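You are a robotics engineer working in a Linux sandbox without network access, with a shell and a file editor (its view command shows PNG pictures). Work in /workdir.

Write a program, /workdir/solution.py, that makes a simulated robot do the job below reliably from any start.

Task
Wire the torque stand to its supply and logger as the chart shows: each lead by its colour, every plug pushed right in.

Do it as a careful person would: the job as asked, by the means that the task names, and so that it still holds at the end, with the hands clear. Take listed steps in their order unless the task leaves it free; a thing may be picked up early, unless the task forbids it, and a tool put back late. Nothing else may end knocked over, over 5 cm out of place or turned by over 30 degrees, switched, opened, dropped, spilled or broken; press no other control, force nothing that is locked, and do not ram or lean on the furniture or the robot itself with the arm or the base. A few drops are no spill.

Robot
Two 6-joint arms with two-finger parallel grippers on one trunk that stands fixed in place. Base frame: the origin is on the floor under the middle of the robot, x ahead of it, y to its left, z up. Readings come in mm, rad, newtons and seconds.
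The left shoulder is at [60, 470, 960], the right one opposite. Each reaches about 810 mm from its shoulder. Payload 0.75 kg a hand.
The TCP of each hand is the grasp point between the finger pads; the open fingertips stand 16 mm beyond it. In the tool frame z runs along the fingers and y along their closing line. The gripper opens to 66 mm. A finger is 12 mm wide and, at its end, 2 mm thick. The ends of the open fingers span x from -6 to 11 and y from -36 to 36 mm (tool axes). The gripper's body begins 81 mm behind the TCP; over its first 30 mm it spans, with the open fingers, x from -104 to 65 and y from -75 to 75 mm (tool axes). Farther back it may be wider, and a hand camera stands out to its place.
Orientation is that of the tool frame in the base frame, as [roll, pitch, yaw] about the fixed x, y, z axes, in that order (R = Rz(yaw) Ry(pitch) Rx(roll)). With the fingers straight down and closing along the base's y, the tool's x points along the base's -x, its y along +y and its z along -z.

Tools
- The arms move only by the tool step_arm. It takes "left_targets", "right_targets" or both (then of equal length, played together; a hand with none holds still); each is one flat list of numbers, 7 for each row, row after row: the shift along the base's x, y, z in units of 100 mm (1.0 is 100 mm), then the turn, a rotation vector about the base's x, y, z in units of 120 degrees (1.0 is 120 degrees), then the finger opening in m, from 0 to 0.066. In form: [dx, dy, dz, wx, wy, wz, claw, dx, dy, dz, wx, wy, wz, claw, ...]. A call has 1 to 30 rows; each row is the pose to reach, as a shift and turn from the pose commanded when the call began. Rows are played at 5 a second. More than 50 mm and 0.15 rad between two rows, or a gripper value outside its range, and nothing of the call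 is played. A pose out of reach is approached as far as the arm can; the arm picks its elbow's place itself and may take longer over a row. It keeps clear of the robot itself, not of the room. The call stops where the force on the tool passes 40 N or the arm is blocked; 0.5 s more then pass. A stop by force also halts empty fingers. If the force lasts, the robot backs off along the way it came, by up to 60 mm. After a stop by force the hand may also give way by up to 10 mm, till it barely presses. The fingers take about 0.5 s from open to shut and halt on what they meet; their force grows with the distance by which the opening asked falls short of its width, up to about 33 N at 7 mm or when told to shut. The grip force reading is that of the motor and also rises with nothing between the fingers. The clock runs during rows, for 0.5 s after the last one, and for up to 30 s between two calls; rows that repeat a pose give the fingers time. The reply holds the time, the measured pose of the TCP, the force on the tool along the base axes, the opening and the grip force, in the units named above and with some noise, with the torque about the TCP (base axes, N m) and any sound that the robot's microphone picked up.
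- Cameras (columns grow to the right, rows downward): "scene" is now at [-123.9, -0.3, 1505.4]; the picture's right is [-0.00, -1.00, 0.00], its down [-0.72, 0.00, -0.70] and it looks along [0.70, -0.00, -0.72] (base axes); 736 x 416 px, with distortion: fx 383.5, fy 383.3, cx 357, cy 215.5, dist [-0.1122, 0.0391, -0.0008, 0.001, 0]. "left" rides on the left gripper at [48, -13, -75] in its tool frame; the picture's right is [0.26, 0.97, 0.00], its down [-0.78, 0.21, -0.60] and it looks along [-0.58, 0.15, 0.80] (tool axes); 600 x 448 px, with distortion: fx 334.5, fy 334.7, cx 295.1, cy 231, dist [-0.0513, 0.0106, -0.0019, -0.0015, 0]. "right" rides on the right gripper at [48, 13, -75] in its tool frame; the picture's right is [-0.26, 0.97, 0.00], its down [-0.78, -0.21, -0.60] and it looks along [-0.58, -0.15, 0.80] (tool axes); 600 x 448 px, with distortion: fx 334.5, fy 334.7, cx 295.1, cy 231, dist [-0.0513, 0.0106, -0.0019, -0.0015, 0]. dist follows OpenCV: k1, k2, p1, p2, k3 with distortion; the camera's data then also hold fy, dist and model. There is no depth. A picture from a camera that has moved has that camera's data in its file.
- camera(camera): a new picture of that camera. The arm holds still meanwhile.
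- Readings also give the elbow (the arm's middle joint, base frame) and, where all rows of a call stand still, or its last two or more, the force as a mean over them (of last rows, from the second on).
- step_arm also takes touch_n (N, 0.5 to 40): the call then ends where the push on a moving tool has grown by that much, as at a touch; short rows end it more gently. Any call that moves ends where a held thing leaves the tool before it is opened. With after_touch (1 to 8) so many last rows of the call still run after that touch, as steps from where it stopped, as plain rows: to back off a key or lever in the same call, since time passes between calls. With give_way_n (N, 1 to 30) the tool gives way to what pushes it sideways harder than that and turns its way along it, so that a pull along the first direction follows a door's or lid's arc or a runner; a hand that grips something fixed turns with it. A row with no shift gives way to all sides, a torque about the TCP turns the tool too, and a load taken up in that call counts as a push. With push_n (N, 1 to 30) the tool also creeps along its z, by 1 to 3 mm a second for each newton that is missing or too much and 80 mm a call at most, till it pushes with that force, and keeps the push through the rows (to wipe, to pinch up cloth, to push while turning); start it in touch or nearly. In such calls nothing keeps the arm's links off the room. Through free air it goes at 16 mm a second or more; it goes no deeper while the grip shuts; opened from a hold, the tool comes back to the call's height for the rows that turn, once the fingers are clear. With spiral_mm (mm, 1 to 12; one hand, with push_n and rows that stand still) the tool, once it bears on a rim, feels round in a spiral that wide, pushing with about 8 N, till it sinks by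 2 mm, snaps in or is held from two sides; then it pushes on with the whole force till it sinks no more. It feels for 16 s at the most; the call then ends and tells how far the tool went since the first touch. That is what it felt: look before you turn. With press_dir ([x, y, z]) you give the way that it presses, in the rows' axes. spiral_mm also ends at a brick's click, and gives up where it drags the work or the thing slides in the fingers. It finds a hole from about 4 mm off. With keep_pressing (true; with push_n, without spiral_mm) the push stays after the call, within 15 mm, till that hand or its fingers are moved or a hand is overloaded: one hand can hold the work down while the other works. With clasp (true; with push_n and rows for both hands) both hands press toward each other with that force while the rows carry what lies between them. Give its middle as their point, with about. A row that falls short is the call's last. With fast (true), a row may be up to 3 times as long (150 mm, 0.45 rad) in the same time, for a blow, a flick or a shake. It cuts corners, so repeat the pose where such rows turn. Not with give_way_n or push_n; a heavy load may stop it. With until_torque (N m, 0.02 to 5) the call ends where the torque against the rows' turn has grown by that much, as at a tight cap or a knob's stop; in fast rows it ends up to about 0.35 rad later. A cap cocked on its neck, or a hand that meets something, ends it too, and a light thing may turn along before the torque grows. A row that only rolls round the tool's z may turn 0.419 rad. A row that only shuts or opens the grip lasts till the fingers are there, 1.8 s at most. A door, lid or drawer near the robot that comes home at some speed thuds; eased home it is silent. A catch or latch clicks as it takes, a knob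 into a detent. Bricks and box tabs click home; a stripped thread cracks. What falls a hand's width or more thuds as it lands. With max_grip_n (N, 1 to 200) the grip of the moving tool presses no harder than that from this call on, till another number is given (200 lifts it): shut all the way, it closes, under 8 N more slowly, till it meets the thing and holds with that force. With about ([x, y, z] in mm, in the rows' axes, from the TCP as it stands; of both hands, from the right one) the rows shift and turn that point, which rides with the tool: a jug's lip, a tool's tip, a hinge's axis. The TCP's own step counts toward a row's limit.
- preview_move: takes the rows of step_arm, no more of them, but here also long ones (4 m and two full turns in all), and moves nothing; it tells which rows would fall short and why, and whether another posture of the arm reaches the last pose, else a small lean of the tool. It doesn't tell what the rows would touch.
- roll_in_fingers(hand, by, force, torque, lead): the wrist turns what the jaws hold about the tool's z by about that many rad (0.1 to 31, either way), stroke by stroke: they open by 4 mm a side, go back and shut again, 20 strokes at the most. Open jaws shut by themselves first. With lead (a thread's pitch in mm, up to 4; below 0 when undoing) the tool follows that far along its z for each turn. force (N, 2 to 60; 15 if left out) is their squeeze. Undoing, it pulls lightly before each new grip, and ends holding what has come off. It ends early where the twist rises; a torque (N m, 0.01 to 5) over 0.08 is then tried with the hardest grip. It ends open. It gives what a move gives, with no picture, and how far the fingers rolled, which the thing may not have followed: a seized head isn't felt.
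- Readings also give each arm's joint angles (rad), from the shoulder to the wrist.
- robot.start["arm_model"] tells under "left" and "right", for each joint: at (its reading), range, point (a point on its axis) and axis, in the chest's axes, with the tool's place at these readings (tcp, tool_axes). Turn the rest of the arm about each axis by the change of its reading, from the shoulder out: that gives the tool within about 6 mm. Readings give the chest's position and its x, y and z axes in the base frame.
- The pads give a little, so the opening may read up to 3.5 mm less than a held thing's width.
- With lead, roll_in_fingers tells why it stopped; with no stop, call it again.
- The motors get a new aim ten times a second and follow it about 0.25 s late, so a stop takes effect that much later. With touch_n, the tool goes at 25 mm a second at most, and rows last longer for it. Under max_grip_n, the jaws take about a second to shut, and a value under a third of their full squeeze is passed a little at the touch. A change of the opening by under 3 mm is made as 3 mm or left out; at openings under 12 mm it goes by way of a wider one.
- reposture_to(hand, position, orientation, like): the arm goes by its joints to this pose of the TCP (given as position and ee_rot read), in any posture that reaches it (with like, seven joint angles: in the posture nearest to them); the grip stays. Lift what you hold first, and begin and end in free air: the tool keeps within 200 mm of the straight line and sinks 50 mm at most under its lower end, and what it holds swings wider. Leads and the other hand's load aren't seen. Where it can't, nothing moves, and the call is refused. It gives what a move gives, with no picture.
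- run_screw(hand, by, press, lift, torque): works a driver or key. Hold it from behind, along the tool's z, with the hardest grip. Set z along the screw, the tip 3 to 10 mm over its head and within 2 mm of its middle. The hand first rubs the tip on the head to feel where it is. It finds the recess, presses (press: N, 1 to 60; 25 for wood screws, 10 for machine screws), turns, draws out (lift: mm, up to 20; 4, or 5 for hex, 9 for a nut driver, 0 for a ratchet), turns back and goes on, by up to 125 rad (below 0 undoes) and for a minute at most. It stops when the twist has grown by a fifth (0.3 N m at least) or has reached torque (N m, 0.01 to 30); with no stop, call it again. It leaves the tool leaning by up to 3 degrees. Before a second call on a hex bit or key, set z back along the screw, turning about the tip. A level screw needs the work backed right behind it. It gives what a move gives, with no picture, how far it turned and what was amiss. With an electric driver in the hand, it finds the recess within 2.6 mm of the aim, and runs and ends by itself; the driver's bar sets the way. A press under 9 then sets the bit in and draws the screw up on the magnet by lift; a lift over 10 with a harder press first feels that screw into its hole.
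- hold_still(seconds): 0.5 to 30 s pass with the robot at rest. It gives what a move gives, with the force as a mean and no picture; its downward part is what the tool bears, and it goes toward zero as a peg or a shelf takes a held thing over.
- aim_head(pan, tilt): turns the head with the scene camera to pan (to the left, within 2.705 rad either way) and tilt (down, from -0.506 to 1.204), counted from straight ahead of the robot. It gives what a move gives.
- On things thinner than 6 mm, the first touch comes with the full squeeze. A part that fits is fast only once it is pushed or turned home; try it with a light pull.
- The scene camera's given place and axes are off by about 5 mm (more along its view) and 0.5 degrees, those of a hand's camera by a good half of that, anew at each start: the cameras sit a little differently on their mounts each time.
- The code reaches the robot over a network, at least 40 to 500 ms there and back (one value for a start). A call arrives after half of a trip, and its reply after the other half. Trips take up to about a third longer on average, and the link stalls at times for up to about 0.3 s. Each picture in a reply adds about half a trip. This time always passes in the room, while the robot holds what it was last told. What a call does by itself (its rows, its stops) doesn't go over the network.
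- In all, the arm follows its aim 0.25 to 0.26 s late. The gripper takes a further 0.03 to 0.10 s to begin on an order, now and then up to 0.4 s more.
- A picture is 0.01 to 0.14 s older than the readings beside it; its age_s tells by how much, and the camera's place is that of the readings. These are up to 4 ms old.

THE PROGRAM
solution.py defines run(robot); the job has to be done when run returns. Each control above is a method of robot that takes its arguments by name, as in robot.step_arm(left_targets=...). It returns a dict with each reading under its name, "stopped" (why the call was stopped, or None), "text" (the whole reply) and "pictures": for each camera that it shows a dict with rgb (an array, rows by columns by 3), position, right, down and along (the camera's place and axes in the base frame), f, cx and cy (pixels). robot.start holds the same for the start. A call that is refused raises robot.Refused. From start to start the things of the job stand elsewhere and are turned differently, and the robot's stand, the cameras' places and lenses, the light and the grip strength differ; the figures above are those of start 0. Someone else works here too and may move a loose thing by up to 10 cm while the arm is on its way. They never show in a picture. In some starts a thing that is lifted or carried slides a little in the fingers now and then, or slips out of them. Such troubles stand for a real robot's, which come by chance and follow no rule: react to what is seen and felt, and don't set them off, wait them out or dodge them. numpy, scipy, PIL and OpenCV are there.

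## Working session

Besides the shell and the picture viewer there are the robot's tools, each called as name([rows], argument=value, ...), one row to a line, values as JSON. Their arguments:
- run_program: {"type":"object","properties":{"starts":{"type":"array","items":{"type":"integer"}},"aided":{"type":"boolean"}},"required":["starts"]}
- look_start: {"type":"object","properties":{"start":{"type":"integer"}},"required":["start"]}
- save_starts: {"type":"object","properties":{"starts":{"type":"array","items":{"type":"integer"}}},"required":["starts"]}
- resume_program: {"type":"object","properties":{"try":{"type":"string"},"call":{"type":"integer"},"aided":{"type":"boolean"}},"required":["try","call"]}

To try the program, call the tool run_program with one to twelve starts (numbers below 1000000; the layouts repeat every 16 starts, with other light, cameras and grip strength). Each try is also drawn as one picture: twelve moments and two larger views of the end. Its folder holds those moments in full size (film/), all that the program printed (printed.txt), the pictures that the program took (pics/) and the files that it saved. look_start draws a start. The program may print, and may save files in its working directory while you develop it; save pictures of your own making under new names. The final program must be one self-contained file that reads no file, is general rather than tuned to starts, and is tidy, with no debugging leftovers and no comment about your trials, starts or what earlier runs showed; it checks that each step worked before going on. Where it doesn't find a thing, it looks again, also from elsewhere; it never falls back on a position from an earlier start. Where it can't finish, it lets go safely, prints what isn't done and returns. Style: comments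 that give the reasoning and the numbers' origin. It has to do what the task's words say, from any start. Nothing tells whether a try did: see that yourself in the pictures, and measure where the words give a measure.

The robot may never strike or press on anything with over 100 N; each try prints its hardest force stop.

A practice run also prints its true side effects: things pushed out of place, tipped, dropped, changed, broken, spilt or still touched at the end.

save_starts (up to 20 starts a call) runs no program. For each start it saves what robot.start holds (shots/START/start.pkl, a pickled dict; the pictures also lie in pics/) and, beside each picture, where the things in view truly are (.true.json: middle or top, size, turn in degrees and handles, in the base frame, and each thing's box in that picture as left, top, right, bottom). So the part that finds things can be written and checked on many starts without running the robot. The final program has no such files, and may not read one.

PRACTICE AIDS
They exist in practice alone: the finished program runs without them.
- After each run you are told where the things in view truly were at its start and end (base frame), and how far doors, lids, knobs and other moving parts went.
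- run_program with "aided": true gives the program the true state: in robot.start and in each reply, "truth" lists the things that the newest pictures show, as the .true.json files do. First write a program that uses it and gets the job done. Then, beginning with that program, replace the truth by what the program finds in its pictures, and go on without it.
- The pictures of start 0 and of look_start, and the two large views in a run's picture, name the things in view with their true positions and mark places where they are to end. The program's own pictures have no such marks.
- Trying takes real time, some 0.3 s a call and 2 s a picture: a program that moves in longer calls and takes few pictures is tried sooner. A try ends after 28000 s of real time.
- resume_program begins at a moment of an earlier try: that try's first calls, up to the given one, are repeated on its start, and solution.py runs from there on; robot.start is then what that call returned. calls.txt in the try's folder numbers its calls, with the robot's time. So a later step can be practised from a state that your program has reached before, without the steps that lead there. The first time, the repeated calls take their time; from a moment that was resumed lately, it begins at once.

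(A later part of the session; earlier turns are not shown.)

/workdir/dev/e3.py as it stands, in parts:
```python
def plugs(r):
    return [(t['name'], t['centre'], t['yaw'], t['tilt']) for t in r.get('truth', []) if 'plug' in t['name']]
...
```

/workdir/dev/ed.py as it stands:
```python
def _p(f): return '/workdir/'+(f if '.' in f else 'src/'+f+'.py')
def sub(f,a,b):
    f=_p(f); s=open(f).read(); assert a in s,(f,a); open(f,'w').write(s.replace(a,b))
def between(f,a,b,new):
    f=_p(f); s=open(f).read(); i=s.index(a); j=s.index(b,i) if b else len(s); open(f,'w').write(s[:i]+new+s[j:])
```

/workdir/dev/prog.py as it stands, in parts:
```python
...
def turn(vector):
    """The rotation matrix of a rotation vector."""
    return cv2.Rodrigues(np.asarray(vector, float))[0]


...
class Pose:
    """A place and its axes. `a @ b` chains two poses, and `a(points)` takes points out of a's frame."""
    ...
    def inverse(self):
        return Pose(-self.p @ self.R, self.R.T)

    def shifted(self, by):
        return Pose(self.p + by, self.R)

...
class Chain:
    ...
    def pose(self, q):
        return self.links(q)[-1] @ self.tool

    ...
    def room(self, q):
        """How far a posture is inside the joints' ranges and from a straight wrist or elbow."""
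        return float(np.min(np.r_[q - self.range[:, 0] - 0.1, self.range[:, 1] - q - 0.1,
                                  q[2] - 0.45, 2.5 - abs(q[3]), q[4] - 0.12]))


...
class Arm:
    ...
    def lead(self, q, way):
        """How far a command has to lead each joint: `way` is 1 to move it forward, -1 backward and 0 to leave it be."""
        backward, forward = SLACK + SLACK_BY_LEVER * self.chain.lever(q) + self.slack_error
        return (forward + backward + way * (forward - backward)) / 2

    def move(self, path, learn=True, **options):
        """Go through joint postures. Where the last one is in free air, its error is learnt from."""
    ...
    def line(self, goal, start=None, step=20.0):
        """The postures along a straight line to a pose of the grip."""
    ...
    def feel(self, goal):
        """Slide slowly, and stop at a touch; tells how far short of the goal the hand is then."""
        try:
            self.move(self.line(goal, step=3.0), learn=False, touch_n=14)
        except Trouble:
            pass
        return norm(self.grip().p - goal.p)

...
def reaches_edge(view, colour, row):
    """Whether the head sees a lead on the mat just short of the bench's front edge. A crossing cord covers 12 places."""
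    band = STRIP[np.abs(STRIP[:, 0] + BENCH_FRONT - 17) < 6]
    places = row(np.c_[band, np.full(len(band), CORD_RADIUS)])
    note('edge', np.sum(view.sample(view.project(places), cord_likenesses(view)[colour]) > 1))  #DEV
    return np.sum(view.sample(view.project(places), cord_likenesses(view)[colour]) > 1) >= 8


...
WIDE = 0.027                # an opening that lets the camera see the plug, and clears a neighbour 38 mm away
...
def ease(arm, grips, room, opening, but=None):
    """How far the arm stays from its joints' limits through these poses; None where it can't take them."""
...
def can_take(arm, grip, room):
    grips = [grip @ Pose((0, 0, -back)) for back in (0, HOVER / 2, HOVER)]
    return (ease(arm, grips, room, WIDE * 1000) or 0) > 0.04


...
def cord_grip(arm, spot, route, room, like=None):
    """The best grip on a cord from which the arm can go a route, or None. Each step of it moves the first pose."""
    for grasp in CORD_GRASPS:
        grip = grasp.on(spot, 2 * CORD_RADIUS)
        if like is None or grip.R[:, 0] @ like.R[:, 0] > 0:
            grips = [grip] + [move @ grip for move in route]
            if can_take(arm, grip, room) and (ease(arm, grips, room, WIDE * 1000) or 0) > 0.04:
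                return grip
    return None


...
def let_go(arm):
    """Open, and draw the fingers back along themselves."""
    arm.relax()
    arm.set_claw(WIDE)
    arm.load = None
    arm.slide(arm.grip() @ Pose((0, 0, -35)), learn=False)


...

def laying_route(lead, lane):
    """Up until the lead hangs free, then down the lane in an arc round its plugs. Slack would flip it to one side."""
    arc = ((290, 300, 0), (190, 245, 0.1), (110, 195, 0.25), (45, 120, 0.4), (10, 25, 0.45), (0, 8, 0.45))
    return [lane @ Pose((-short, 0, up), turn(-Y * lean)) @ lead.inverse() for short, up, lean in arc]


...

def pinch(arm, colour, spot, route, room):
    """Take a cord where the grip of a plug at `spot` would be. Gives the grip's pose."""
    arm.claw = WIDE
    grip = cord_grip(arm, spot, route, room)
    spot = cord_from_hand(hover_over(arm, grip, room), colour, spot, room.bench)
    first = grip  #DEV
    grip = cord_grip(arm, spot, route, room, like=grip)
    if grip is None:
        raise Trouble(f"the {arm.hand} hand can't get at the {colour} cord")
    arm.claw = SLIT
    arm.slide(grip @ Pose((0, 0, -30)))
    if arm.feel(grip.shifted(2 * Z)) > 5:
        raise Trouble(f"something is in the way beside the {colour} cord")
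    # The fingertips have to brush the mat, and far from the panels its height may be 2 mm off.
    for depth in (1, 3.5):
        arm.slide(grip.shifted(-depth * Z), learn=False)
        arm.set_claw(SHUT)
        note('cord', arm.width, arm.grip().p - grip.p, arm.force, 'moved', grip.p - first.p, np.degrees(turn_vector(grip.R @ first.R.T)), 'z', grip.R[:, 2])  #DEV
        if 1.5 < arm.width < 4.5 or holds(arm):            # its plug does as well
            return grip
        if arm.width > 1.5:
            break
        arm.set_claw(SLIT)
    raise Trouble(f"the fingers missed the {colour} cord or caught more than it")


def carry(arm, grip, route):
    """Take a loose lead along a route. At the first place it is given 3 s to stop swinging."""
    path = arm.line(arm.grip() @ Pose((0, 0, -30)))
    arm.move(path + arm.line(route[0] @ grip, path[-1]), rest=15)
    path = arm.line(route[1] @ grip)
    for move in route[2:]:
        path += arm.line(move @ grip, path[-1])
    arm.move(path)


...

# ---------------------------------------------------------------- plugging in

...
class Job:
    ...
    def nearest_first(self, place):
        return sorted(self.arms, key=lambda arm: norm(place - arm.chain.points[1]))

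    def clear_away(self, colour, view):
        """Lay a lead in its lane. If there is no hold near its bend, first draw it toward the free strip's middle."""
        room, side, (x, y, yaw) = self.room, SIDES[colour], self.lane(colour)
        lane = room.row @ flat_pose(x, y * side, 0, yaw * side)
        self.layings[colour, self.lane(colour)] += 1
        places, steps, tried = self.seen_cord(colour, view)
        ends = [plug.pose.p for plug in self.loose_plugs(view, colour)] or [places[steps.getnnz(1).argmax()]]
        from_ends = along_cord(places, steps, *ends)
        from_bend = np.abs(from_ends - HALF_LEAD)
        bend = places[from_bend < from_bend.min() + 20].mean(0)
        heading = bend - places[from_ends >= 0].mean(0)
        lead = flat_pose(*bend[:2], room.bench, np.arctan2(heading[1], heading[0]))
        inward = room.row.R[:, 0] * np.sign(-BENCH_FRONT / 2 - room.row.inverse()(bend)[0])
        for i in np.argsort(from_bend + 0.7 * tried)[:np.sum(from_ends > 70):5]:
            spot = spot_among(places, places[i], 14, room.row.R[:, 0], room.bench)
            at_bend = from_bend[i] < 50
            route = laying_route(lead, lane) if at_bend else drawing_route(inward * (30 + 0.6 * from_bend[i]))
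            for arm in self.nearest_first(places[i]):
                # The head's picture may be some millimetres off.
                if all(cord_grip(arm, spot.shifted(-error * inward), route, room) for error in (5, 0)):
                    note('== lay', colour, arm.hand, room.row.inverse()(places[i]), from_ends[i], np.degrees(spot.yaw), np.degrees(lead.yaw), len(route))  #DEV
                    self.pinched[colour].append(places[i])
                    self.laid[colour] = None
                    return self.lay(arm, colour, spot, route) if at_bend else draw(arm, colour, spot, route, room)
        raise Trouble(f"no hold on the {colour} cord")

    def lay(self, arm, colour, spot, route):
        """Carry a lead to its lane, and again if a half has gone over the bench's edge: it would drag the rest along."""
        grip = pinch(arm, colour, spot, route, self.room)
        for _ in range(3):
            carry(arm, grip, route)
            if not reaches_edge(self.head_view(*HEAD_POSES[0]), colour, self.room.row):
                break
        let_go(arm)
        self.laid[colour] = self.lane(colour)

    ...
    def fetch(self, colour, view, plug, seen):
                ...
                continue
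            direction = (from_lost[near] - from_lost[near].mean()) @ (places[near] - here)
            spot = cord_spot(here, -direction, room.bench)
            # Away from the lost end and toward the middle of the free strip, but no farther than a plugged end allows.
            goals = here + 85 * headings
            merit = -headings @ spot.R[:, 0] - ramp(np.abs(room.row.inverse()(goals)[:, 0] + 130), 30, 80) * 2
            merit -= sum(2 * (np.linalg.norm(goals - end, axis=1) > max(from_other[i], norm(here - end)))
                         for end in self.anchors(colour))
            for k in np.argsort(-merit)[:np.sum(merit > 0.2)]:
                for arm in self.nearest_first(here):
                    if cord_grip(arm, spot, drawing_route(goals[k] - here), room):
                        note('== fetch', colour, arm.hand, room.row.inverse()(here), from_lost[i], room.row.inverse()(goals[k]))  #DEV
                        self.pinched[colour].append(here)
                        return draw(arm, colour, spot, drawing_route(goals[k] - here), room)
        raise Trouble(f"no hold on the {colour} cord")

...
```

```bash
cd /workdir; cat src/30_arm.py src/45_clear.py
```

```text
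# ---------------------------------------------------------------- the arms

OPEN = 0.066                # finger openings, in m as the robot takes them
SHUT = 0.0

# Friction holds a joint until its command is this far past it: the first row for moving backward, the second
# for moving forward. At the shoulder both grow with the weight's lever, in mm. Fitted to the readings of free moves.
SLACK = np.array([[-2.6, -12.9, -12.4, -2.5, -3.2, -2.0], [2.6, 5.4, 2.0, 1.5, 2.8, 3.0]]) / 1000
SLACK_BY_LEVER = np.outer([-95.0, -28.6], np.eye(6)[1]) / 1e6
STIFFNESS = np.array([150, 310, 390, 70, 165, 70]) * 1000.0         # N mm per rad beyond that, from pushes on a panel


class Arm:
    """One arm, steered by its joints. Its `grip` frame has the tool's axes and lies between the fingertips' ends."""

    def __init__(self, robot, hand):
        self.robot, self.hand = robot, hand
        self.side = 1 if hand == "left" else -1
        self.chain = Chain(robot.start, hand)
        self.claw = OPEN
        self.load = None            # the pose of a held plug in the grip frame
        self.sounds = ""
        self.take_in(robot.start)
        self.command = self.read_pose
        self.slack_error = np.zeros((2, 6))         # learnt from this arm's own moves
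        self.given_mount = self.read_pose.inverse() @ View(robot.start["pictures"][hand]).pose
        # What the calibration finds: the joints' zero errors, the camera's place and the fingertips' place.
        self.zero = np.zeros(6)
        self.mount = self.given_mount
        self.tips = Pose((4.0, 0.0, 16.0))

    def take_in(self, reply):
        hand = self.hand
        self.reply = reply
        angles = reply[hand + "_ee_rot"]
        self.read_pose = Pose(reply[hand + "_position"], Rotation.from_euler("xyz", angles).as_matrix())
        # The pose is given more finely than the joint angles, so these are worked out from it.
        coarse = np.array(reply[hand + "_joint angles"])[Chain.USED]
        fine = self.chain.solve(self.read_pose, coarse)
        self.q = fine if fine is not None and np.abs(fine - coarse).max() < 0.03 else coarse
        self.width = reply[hand + "_width"]
        self.sounds += reply.get("heard", "")
        self.force = np.array(reply.get(hand + "_mean force", reply[hand + "_ft_force"]), float)

    def grip(self, q=None):
        return self.chain.pose((self.q if q is None else q) + self.zero) @ self.tips

    def joints_for(self, grip, near=None):
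        """The joint readings at which the fingertips truly have this pose, or None."""
        tool = grip @ self.tips.inverse()
        q = self.chain.posture(tool) if near is None else self.chain.solve(tool, near + self.zero)
        return None if q is None or self.chain.room(q - self.zero) < 0 else q - self.zero

    def joints_beside(self, q, shift):
        """A posture with the fingertips shifted, or None. A wrist that can't keep the hand's axes keeps its angles."""
        goal = self.grip(q).shifted(shift)
        if (parallel := self.joints_for(goal, q)) is not None:
            return parallel
        for _ in range(6):
            J = self.chain.jacobian(q + self.zero)[1]
            q = q + np.r_[np.linalg.solve(J[:3, :3], goal.p - self.grip(q).p), 0, 0, 0]
        return q if norm(goal.p - self.grip(q).p) < 1 and self.chain.room(q) > -0.05 else None

    def look(self):
        """A picture from the hand, with the calibrated pose of its camera."""
        view = View(self.robot.camera(camera=self.hand)["pictures"][self.hand])
        q = self.chain.solve(view.pose @ self.given_mount.inverse(), self.q)
        view.arm, view.width, view.q = self, self.width, self.q if q is None else q
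        view.pose = self.chain.pose(view.q + self.zero) @ self.mount
        return view

    def play(self, commands, rest=2, pace=0.14, **options):
        """Send joint commands as rows that turn by `pace` at most. In `rest` rows more the arm settles."""
        poses = [self.chain.pose(q) for q in commands] or [self.command]
        poses += poses[-1:] * rest
        while poses:
            # A row may be 50 mm and 0.15 rad long, and a call 30 rows.
            batch, last = [], self.command
            while poses and len(batch) < 30:
                shift, rotation = poses[0].p - last.p, turn_vector(poses[0].R @ last.R.T)
                part = min(1.0, 48 / (norm(shift) + 1e-9), pace / (norm(rotation) + 1e-9))
                last = poses.pop(0) if part == 1 else Pose(last.p + part * shift, turn(part * rotation) @ last.R)
                batch.append(last)
            rows = [np.r_[(pose.p - self.command.p) / 100, turn_vector(pose.R @ self.command.R.T) / np.radians(120),
                          self.claw] for pose in batch]
            targets = [round(float(value), 7) for value in np.concatenate(rows)]
            self.take_in(self.robot.step_arm(**{self.hand + "_targets": targets}, **options))
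            if self.reply["stopped"] or "out of reach" in self.reply["text"]:
                # The robot has then put its command where it holds the hand still.
                self.command = self.chain.pose(self.q + self.lead(self.q, 0))
                return False
            self.command = last
        return True

    def lead(self, q, way):
        """How far a command has to lead each joint: `way` is 1 to move it forward, -1 backward and 0 to leave it be."""
        backward, forward = SLACK + SLACK_BY_LEVER * self.chain.lever(q) + self.slack_error
        return (forward + backward + way * (forward - backward)) / 2

    def move(self, path, learn=True, **options):
        """Go through joint postures. Where the last one is in free air, its error is learnt from."""
        commands, before = [], self.q
        for q in path:
            way = np.clip((q - before) / 0.0007, -1, 1)
            count = int(np.ceil(max(np.abs(q - before).max() / 0.1, 1e-6)))
            commands += [part + self.lead(part, way) for part in np.linspace(before, q, count + 1)[1:]]
            before = q
        began = path[-2] if len(path) > 1 else self.q
        if not self.play(commands, **options):
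            raise Trouble(f"the {self.hand} arm was stopped: {self.reply['stopped'] or 'out of reach'}")
        if learn:
            # A joint that has moved freely rests at the edge of its slack, which shows where that edge is.
            error, moved = path[-1] - self.q, (np.abs(way) == 1) & ((self.q - began) * way > 0.002)
            self.slack_error += 0.1 * np.clip(error, -0.008, 0.008) * moved * [way < 0, way > 0]
            self.slack_error = np.clip(self.slack_error, -0.008, 0.008)
            # The rows are relative, so the robot's command may also have drifted from the one reckoned with here.
            self.command = self.chain.pose(commands[-1] - 0.2 * error)

    def line(self, goal, start=None, step=20.0):
        """The postures along a straight line to a pose of the grip."""
        q = self.q if start is None else start
        here = self.grip(q)
        rotation = turn_vector(goal.R @ here.R.T)
        count = int(np.ceil(max(norm(goal.p - here.p) / step, norm(rotation) / 0.15, 1e-6)))
        path = []
        for part in np.arange(1, count + 1) / count:
            q = self.joints_for(Pose(here.p + part * (goal.p - here.p), turn(part * rotation) @ here.R), q)
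            if q is None:
                raise Trouble(f"the {self.hand} arm does not reach")
            path.append(q)
        return path

    def slide(self, goal, learn=True):
        self.move(self.line(goal), learn)

    def feel(self, goal):
        """Slide slowly, and stop at a touch; tells how far short of the goal the hand is then."""
        try:
            self.move(self.line(goal, step=3.0), learn=False, touch_n=14)
        except Trouble:
            pass
        return norm(self.grip().p - goal.p)

    def press(self, goal, point, force):
        """Hold the grip at a pose while a point that rides with it pushes on something with a force.

        The joints are springs of unlike strength, so a command that simply lies beyond the thing also
        pushes it down. Each joint is therefore wound up by just the torque that this force needs, and by
        the slack in the way that it will move when the thing yields.
        """
        q = self.line(goal)[-1]
        tool, J = self.chain.jacobian(q + self.zero)
        torques = J.T @ np.r_[force, np.cross(point - tool.p, force)]
        way = np.clip(np.linalg.solve(J, np.r_[force / norm(force), 0, 0, 0]) / 0.0003, -1, 1)
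        # The torque for a quick turn would be read as force on the tool.
        return self.play([q + torques / STIFFNESS + self.lead(q, way)], pace=0.015)

    def relax(self):
        """Put each command in the middle of its slack: the hand then stays put when it lets go."""
        self.play([self.q + self.lead(self.q, 0)])

    def set_claw(self, opening):
        self.claw = opening
        self.play([], rest=4)

    @property
    def parking(self):
        """A posture out to the side and up, clear of the bench and of the head's view."""
        return self.chain.posture(Pose((250, 480 * self.side, 1080), hand_axes(0.0)))

    def settle_command(self):
        """At the parking place: name a pose outright, so that the robot's command is known exactly."""
        q = self.parking
        pose = self.chain.pose(q)
        self.take_in(self.robot.reposture_to(
            hand=self.hand, position=pose.p.tolist(), orientation=Rotation.from_matrix(pose.R).as_euler("xyz").tolist(),
            like=np.insert(q, 2, 0).tolist()))
        self.command = pose


# ---------------------------------------------------------------- keeping clear

# The robot keeps its hands off its base plate and shoulders by its readings, so these are drawn 10 mm larger.
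PLATE_FRONT, PLATE_TOP = 183.0, 846.0


def hand_points(opening):
    """Points on the hand's outside, in the grip frame, for a finger opening in mm.

    The figures are those of the robot's description, and for the fingers those of side views from the other hand.
    """
    half = opening / 2
    slabs = [(0, -5, 5, half + 2), (-18, -12, 10, half + 10), (-36, -18, 13, half + 18),           # fingers
             (-70, -29, 22, half + 27),
             (-87, -27, 22, 75), (-127, -27, 22, 75), (-92, -40, 22, 30),                          # rail
             (-82, 28, 52, 36), (-112, 35, 68, 36),                                                # camera
             (-112, -108, -60, 26), (-170, -108, 30, 35)]                                          # bracket
    # No more than 10 mm apart, or a box's corner could come between them.
    return np.array([(x, y, z) for z, x0, x1, wide in slabs
                     for x in np.linspace(x0, x1, (x1 - x0) // 10 + 2)
                     for y in np.linspace(-wide, wide, int(wide / 5) + 2)])


def block_distance(points, low, high):
    """How far each point is outside a block; below 0 inside it."""
    out = np.maximum(np.subtract(low, points), np.subtract(points, high))
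    return np.linalg.norm(np.maximum(out, 0), axis=1) + np.minimum(out.max(1), 0)


class Room:
    """Where the boxes stand and which sockets are filled: all that the hands have to keep clear of."""

    def __init__(self, boxes):
        self.boxes = boxes
        self.filled = {}            # socket: colour

    @property
    def row(self):
        return self.boxes[1]

    @property
    def bench(self):
        return self.row.p[2]

    def socket(self, name):
        box, mark = SOCKETS[name]
        return self.boxes[box] @ Pose(panel_points(BOXES[box].marks[mark])[0])

    def clearance(self, points, but=None):
        """The least distance of some points from the robot's stand, the boxes, the chart and the plugs that are in."""
        mirrored = np.c_[points[:, 0], np.abs(points[:, 1]), points[:, 2]]
        blocks = [(mirrored, (-500, -1, 0), (PLATE_FRONT, 900, PLATE_TOP)),
                  (mirrored, (-500, 370, 0), (165, 570, 1000))]
        for box, pose in zip(BOXES, self.boxes):
            local = pose.inverse()(points)
            blocks += [(local, (0, -box.half_width, -50), (BOX_DEPTH, box.half_width, box.height)),
                       (local, (15, -box.half_width - 14, -50), (120, box.half_width + 14, 5))]       # its screw tabs
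            if box.name == "STAND":
                blocks += [(local, (35, -115, -50), (150, 115, 150)), (local, (150, -330, -50), (400, 330, 500))]
        blocks += [(self.socket(name).inverse()(points), (-48, -7, -14), (0, 7, 7))
                   for name in self.filled if name != but]
        return min(block_distance(*block).min() for block in blocks)


def way_is_clear(arm, postures, room, margin, floor):
    """Whether the hand and its plug keep `margin` from everything and `floor` over the bench between the postures."""
    points = hand_points(max(arm.width, arm.claw * 1000))
    if arm.load is not None:
        points = np.vstack([points, arm.load([(14, 0, 0), (-40, 0, 0)])])
    for a, b in zip(postures, postures[1:]):
        for part in np.linspace(0, 1, int(np.abs(b - a).max() / 0.06) + 3)[1:-1]:
            hand = arm.grip(a + part * (b - a))(points)
            if room.clearance(hand) < margin or hand[:, 2].min() < room.bench + floor:
                return False
    return True


def travel(arm, goal, room, margin=10.0, floor=60.0):
    """Go to a posture by the joints: directly if that is clear, else by places farther back and higher.

    The usual floor keeps the fingers over the cords that hang from the sockets.
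    """

    def withdrawn(q, back, up):
        return arm.joints_beside(q, up * Z - back * room.row.R[:, 0]) if back or up else q

    if goal is None:
        raise Trouble(f"the {arm.hand} arm does not reach")
    for back, up in ((0, 0), (0, 30), (25, 30), (0, 70), (45, 60), (0, 120), (30, 120), (70, 110), (0, 180), (30, 180)):
        between = [withdrawn(q, back, up) for q in (arm.q, goal)]
        if all(q is not None for q in between) and way_is_clear(arm, between, room, margin, floor):
            return arm.move(between + [goal] if back or up else [goal])
    raise Trouble(f"no clear way for the {arm.hand} arm")


def park(arm, room):
    travel(arm, arm.parking, room)
    arm.settle_command()
```

```bash
cd /workdir/dev; cat > /tmp/e.py <<'E'
from ed import *
between('85_hand','def laying_route','def pinch','''def laying_route(lead, lane, grip):
    """Up until the lead hangs free, then down the lane in an arc round its plugs. Slack would flip it to one side."""
    # Short of the lane's end, up, and the hand's lean. At the last the lower finger needs 9 mm to open in.
    arc = ((290, 300, 0), (190, 245, 0.1), (110, 195, 0.25), (45, 120, 0.4), (10, 30, 0.45), (0, 14, 0.45))
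    held = lead.inverse() @ grip
    return [lane @ Pose(held.p + (-short, 0, up), turn(-Y * lean) @ held.R) for short, up, lean in arc]


def drawing_route(pull, grip):
    """Lifted a little on the way, a cord comes over the others and over the bench's edge."""
    return [grip.shifted(part * pull + up * Z) for part, up in ((0.1, 35), (0.5, 50), (1.0, 8))]


''')
between('85_hand','def carry','# ---------------------------------------------------------------- plugging in','''def carry(arm, top, *way_down):
    """Take a loose lead through some poses of the grip. At the top it is given 3 s to stop swinging."""
    path = arm.line(arm.grip() @ Pose((0, 0, -30)))
    arm.move(path + arm.line(top, path[-1]), rest=15)
    path = [arm.q]
    for grip in way_down:
        path += arm.line(grip, path[-1])
    arm.move(path[1:])


def draw(arm, colour, spot, route, room):
    """Draw a cord slowly along a route, and no farther once it is taut."""
    for grip in route(pinch(arm, colour, spot, route, room)):
        if arm.feel(grip) > 8 and colour in room.filled.values():
            break
    let_go(arm)


''')
sub('80_plan','''    """The best grip on a cord from which the arm can go a route, or None. Each step of it moves the first pose."""''','''    """The best grip on a cord from which the arm can go on through the poses that `route` gives for it, or None."""''')
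sub('80_plan','''            grips = [grip] + [move @ grip for move in route]
            if can_take(arm, grip, room) and (ease(arm, grips, room, WIDE * 1000) or 0) > 0.04:''','''            if can_take(arm, grip, room) and (ease(arm, [grip] + route(grip), room, WIDE * 1000) or 0) > 0.04:''')
sub('90_job','''            route = laying_route(lead, lane) if at_bend else drawing_route(inward * (30 + 0.6 * from_bend[i]))
''','''            pull = inward * (30 + 0.6 * from_bend[i])
            route = partial(laying_route, lead, lane) if at_bend else partial(drawing_route, pull)
''')
sub('90_job','''        """Carry a lead to its lane, and again if a half has gone over the bench's edge: it would drag the rest along."""''','''        """Carry a lead to its lane, and again if a half is over the bench's edge: it would drag the rest along."""''')
sub('90_job','carry(arm, grip, route)','carry(arm, *route(grip))')
sub('90_job','''            for k in np.argsort(-merit)[:np.sum(merit > 0.2)]:
                for arm in self.nearest_first(here):
                    if cord_grip(arm, spot, drawing_route(goals[k] - here), room):''','''            for k in np.argsort(-merit)[:np.sum(merit > 0.2)]:
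                route = partial(drawing_route, goals[k] - here)
                for arm in self.nearest_first(here):
                    if cord_grip(arm, spot, route, room):''')
sub('90_job','return draw(arm, colour, spot, drawing_route(goals[k] - here), room)','return draw(arm, colour, spot, route, room)')
sub('75_cords','''Whether the head sees a lead on the mat just short of the bench's front edge. A crossing cord covers 12 places.''','''Whether the head sees a lead just short of the bench's front edge. A crossing cord covers 12 places there.''')
E
PYTHONPATH=$PYTHONPATH:. python3 /tmp/e.py; cd ..; grep -n "route" src/*.py; sed -n '/^\[234\]/,/^\[396\]/p' runs/049_start177/out.txt | grep -v -E "step|marks|RANGE|landing|press"
```

```text
src/80_plan.py:70:def cord_grip(arm, spot, route, room, like=None):
src/80_plan.py:71:    """The best grip on a cord from which the arm can go on through the poses that `route` gives for it, or None."""
src/80_plan.py:75:            if can_take(arm, grip, room) and (ease(arm, [grip] + route(grip), room, WIDE * 1000) or 0) > 0.04:
src/85_hand.py:172:def laying_route(lead, lane, grip):
src/85_hand.py:180:def drawing_route(pull, grip):
src/85_hand.py:185:def pinch(arm, colour, spot, route, room):
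src/85_hand.py:188:    grip = cord_grip(arm, spot, route, room)
src/85_hand.py:191:    grip = cord_grip(arm, spot, route, room, like=grip)
src/85_hand.py:221:def draw(arm, colour, spot, route, room):
src/85_hand.py:222:    """Draw a cord slowly along a route, and no farther once it is taut."""
src/85_hand.py:223:    for grip in route(pinch(arm, colour, spot, route, room)):
src/90_job.py:186:            route = partial(laying_route, lead, lane) if at_bend else partial(drawing_route, pull)
src/90_job.py:189:                if all(cord_grip(arm, spot.shifted(-error * inward), route, room) for error in (5, 0)):
src/90_job.py:190:                    note('== lay', colour, arm.hand, room.row.inverse()(places[i]), from_ends[i], np.degrees(spot.yaw), np.degrees(lead.yaw), len(route))  #DEV
src/90_job.py:193:                    return self.lay(arm, colour, spot, route) if at_bend else draw(arm, colour, spot, route, room)
src/90_job.py:196:    def lay(self, arm, colour, spot, route):
src/90_job.py:198:        grip = pinch(arm, colour, spot, route, self.room)
src/90_job.py:200:            carry(arm, *route(grip))
src/90_job.py:346:                route = partial(drawing_route, goals[k] - here)
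src/90_job.py:348:                    if cord_grip(arm, spot, route, room):
src/90_job.py:351:                        return draw(arm, colour, spot, route, room)
[234]   blue [-151.  352.] -108 STAND BRAKE 0.64 left 0
[234]   blue [-135.  340.] -90 SUPPLY OUT 2 0.50 left 0
[234] == blue left STAND BRAKE [-151.   352.     6.5] -108.00
[236] hover [-36.12   3.53   0.  ] 168.11 (0.38, 0.0, 0.0, False)
[239] hover [-33.62  -2.29   1.97] -171.82 (0.38, 0.0, 0.0, False)
[242] hover [-33.71   2.6   -1.97] 171.84 (0.38, 0.0, 0.0, False)
[242] PRINT the blue plug doesn't keep its place; looking again
[246]   blue [-135.  340.] -90 STAND BRAKE 0.64 left 0
[246]   blue [-147.32  360.81] 60 SUPPLY OUT 2 0.50 left 1
[246] == blue left STAND BRAKE [-135.   340.     6.5] -90.00
[248] hover [ 6.97 -4.24  0.  ] -1.62 (0.38, 0.0, 0.0, False)
[250] near [-0.05  0.86  1.24] 0.77 z 7.07 offset 12
[254] down [2.17 0.12 0.15] [ 1.92 -0.09  3.53]
[255] shut 11.80
[257] load [0.14 0.71 0.4 ] [-0.05 -0.38  0.48] 0.82  11.80
[260] slid? 0.32 0.91
[260] load [-4.02 -0.4   6.75] [  0.82 -36.56  -0.82] 0.91 SLID 12.50
[260] PRINT the left arm does not reach; laying it down again
[260] rest at [-68.5   36.26   6.5 ] 59.57 0.00
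[270]   blue [-59.  22.] 54 STAND BRAKE 0.67 right 0
[270]   blue [-59.  22.] 54 SUPPLY OUT 2 0.74 left 0
[270] == blue right STAND BRAKE [-59.   22.    6.5] 54.00
[272] hover [ 0.94 -1.36  0.  ] 1.70 (0.38, 0.0, 0.0, False)
[274] near [-0.54  0.07  0.53] 1.00 z 7.00 offset 0
[277] down [0.18 0.7  0.12] [-5.49 -7.01  3.09]
[278] shut 11.80
[280] load [ 0.65 -0.28  0.75] [ 0.26  0.02 -0.01] 0.90  11.80
[282] load [0.5  0.09 0.54] [-0.35 -0.07  0.22] 0.80  11.80
[284] load [-0.53 -0.18 -0.61] [ 0.4   0.27 -0.06] 0.91  11.80
[300] TEXT heard: snap
[305] seat STAND BRAKE 0.65 0.97
[310] == haul blue STAND BRAKE
[313] behind 12.20
[316] TEXT heard: pop
[325] load [-0.27 -0.16 -0.35] [-0.21  0.03 -0.18] 0.87  12.20
[327] load [-0.18  0.06 -0.14] [-0.93 -0.11 -0.18] 0.92  12.20
[346] TEXT heard: snap
[351] seat STAND BRAKE 1.20 0.95
[355]   blue [-179.  414.] 78 SUPPLY OUT 2 0.50 left 0
[355] == blue left SUPPLY OUT 2 [-179.   414.     6.5] 78.00
[357] hover [-8.61  4.37  0.  ] 3.31 (0.38, 0.0, 0.0, False)
[359] near [-0.05  0.1   0.04] 0.98 z 6.78 offset 0
[362] down [-0.11 -0.22  0.21] [0.09 0.47 4.3 ]
[363] shut 11.80
[365] load [0.08 0.26 0.04] [ 0.09  0.37 -0.3 ] 0.88  11.80
[367] load [-0.02  0.19 -0.09] [-0.04  0.27  0.37] 0.93  11.80
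[369] load [-0.03  0.14 -0.04] [-0.27  0.13 -0.11] 0.92  11.80
[387] TEXT heard: snap
[392] seat SUPPLY OUT 2 0.68 0.95
[396]   yellow [-105. -362.] 90 LOGGER CH 2 0.49 right 0
```

```bash
cd /workdir; sed -n '/^\[193\]/,/^\[310\]/p' runs/049_start182/out.txt | grep -v -E " step (-13|-8|-4)|landing" | cut -c1-170
```

```text
[193]   black [-97.  78.] 24 LOGGER CH 1 0.91 right 0
[193] == black right LOGGER CH 1 [-97.   78.    6.5] 24.00
[195] hover [ 1.21 -2.61  0.  ] 2.68 (0.48, 0.15, 0.0, False)
[197] near [-0.15  0.25 -0.04] 0.55 z 6.48 offset 0
[200] down [-0.41  0.47  0.8 ] [-1.91 -0.02  9.22]
[201] shut 12.20
[203] load [ 0.23 -0.32  0.43] [ 0.14 -0.1  -0.29] 0.38  12.20
[205] load [ 0.42 -0.21  0.64] [ 0.37 -0.08 -0.84] 0.35  11.90
[207] load [ 0.   -0.42  0.08] [-0.06 -0.03 -0.41] 0.40  11.90
[207] marks [-0.04  0.05] [-0.12  0.13]
[211] step 1.20 [ 1.3   6.08 -1.07] [-3.82 -2.58  1.35]
[212] press 7 [ 2.02  5.33 -0.82] [-10.06  -1.14   0.75] 11.90
[213] press 7 [ 2.02  5.33 -0.82] [-10.76  -1.94   1.11] 11.90
[213] RANGE 1.82
[219] step 1.20 [-0.27  0.82 -0.56] [-5.78 -3.17  1.94]
[220] press 7 [-0.15  0.72 -0.61] [-10.78  -1.36   1.38] 11.90
[220] MISS [0. 0.] [ 0.72 -0.61]
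[226] step 1.20 [-0.27  0.09 -0.96] [-6.09 -3.28  2.02]
[227] press 7 [-0.26 -0.03 -1.02] [-9.6  -0.4   0.75] 11.90
[227] MISS [-0.25  0.75] [-0.03 -1.02]
[233] step 1.20 [0.07 0.61 1.21] [-7.78 -4.04  3.36]
[234] press 7 [0.26 0.65 1.06] [-14.61  -3.06   3.91] 11.90
[234] MISS [0. 1.] [0.65 1.06]
[240] step 1.20 [0.36 0.35 1.08] [-7.96 -4.21  3.46]
[241] press 7 [0.44 0.31 0.92] [-14.09  -2.56   4.01] 11.90
[241] MISS [-0.75  0.75] [0.31 0.92]
[247] step 1.20 [-0.06 -0.3  -0.41] [-6.94 -3.51  2.2 ]
[248] press 7 [-0.06 -0.4  -0.51] [-10.25  -1.87  -0.54] 11.90
[248] MISS [-1.   0.5] [-0.4  -0.51]
[251] load [-0.05 -0.53  0.04] [-0.43 -0.12 -0.65] 0.36  11.90
[253] load [-0.04 -0.55  0.05] [-0.72 -0.12 -0.35] 0.38  11.90
[253] marks [ 0.02 -0.14] [-0.14 -0.04]
[257] step 1.20 [-0.11  6.1  -0.74] [-5.78 -3.32  2.08]
[258] press 7 [-0.03  5.72 -0.7 ] [-9.92 -0.98  0.12] 11.90
[258] RANGE -0.23
[264] step 1.20 [ 0.16  0.21 -0.22] [-6.18 -3.31  1.81]
[265] press 7 [ 0.17  0.13 -0.16] [-10.44  -0.13   0.6 ] 11.90
[265] MISS [0. 0.] [ 0.13 -0.16]
[271] step 1.20 [ 0.37 -0.66  1.13] [-6.63 -3.45  1.87]
[272] press 7 [ 0.46 -0.71  1.08] [-10.64  -1.55   1.07] 11.90
[272] MISS [0.  1.5] [-0.71  1.08]
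[278] step 1.20 [ 0.66 -0.87 -2.38] [-4.97 -2.76  1.37]
[279] press 7 [ 2.08 -0.39 -3.61] [-7.34 -1.34 -0.9 ] 11.90
[280] press 7 [ 3.08 -0.63 -3.82] [-8.98 -1.89 -1.18] 11.90
[281] press 11 [ 3.89 -0.55 -4.  ] [-12.96   0.77   0.37] 11.90
[282] press 14 [ 4.1  -0.58 -4.  ] [-16.39  -1.41   0.77] 11.90
[283] press 17 [ 4.3  -0.59 -4.09] [-20.94  -0.16   2.13] 11.90
[284] press 20 [ 4.28 -0.5  -4.16] [-25.17  -2.88   2.32] 11.90
[285] press 23 [ 4.39 -0.66 -4.14] [-27.81  -0.78   1.69] 11.90
[286] press 26 [ 5.01 -0.76 -4.94] [-28.77  -1.94  -0.31] 11.90 [-0.05  4.23  0.43]
[287] press 29 [14.47  1.4  -3.83] [-17.75   8.44   6.99] 12.20 [ 0.51 -0.47  3.86]
[288] press 32 [17.94  1.32 -1.16] [-25.39   3.6   -0.66] 11.90 [ 0.49 -0.78  4.52]
[292] marks [-0.47  0.03] [-0.43  0.06]
[292] seat LOGGER CH 1 9.66 0.77
[295] behind 6.30
[296] press 11 [ 6.48 -0.67  1.04] [-11.26  -1.73   1.05] 6.30
[297] press 14 [ 7.78 -0.59  0.49] [-17.72  -3.63   1.98] 6.30
[298] press 17 [ 8.16 -0.43 -0.28] [-20.61  -3.21   1.93] 6.30
[299] press 20 [ 8.46 -0.43 -0.59] [-26.28  -3.36   2.83] 6.30
[300] press 23 [ 8.55 -0.48 -0.64] [-26.62  -1.76   2.  ] 6.30
[301] TEXT heard: snap
[301] press 26 [12.92 -1.54  1.09] [-23.27  -1.27  -1.85] 6.30 [-0.13  2.   -0.02]
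[302] press 26 [14.06 -1.7   0.06] [-30.42   0.79   7.48] 6.60
[306] marks [-0.55  0.05] [-0.48  0.01]
[306] seat LOGGER CH 1 1.52 0.86
[310]   blue [-161.  338.] -66 STAND BRAKE 0.66 left 0
```

```bash
cd /workdir; sed -i 's/, np.degrees(lead.yaw), len(route))  #DEV/, np.degrees(lead.yaw), at_bend)  #DEV/' src/90_job.py; cat dev/v.py; python3 dev/v.py 049_start177 1 3 0,0,600,448 236 239 242 248 257 260
```

```text
import sys,pickle,glob,cv2,numpy as np
# v.py run zoom cols x,y,w,h call call ... : the last picture at or before each call
run='/workdir/runs/'+sys.argv[1]; z=float(sys.argv[2]); cols=int(sys.argv[3]); x,y,w,h=map(int,sys.argv[4].split(','))
def index(run):
    L=pickle.load(open(run+'/log.pkl','rb')); n=int(open(run+'/calls.txt').read().split('\n')[-2].split()[0]); base=n-(len(L)-1)
    files=[f for f in sorted(glob.glob(run+'/pics/*.png'),key=lambda f:int(f.split('/')[-1].split('_')[0])) if not f.split('/')[-1].startswith('000_')]
    cams=[i+base for i,e in enumerate(L) if i and e[2].get('pictures')]; return dict(zip(cams,files[-len(cams):]))
I=index(run); ims=[]
for a in sys.argv[5:]:
    if a.startswith('0') and '_' in a: I=index('/workdir/runs/'+a); continue
    ks=[k for k in I if int(a.split('-')[0])<=k<=int(a.split('-')[1])] if '-' in a else [max(k for k in I if k<=int(a))]
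    for k in ks:
        im=cv2.imread(I[k]); im=im if 'scene' in I[k] else im[::-1,::-1]
        im=cv2.resize(im[y:y+h,x:x+w] if 'scene' not in I[k] else cv2.resize(im[120:340,130:620],(w,w*220//490)),None,fx=z,fy=z,interpolation=cv2.INTER_CUBIC if z>1 else cv2.INTER_AREA)
        o=np.zeros((round(h*z),round(w*z),3),np.uint8); im=im[:o.shape[0],:o.shape[1]]; o[:im.shape[0],:im.shape[1]]=im
        cv2.putText(o,str(k),(3,12),0,.45,(0,255,255),1); ims.append(o)
ims+=[ims[0]*0]*(-len(ims)%cols); cv2.imwrite('/workdir/tmp/a.png',np.vstack([np.hstack(ims[i:i+cols]) for i in range(0,len(ims),cols)]))
```

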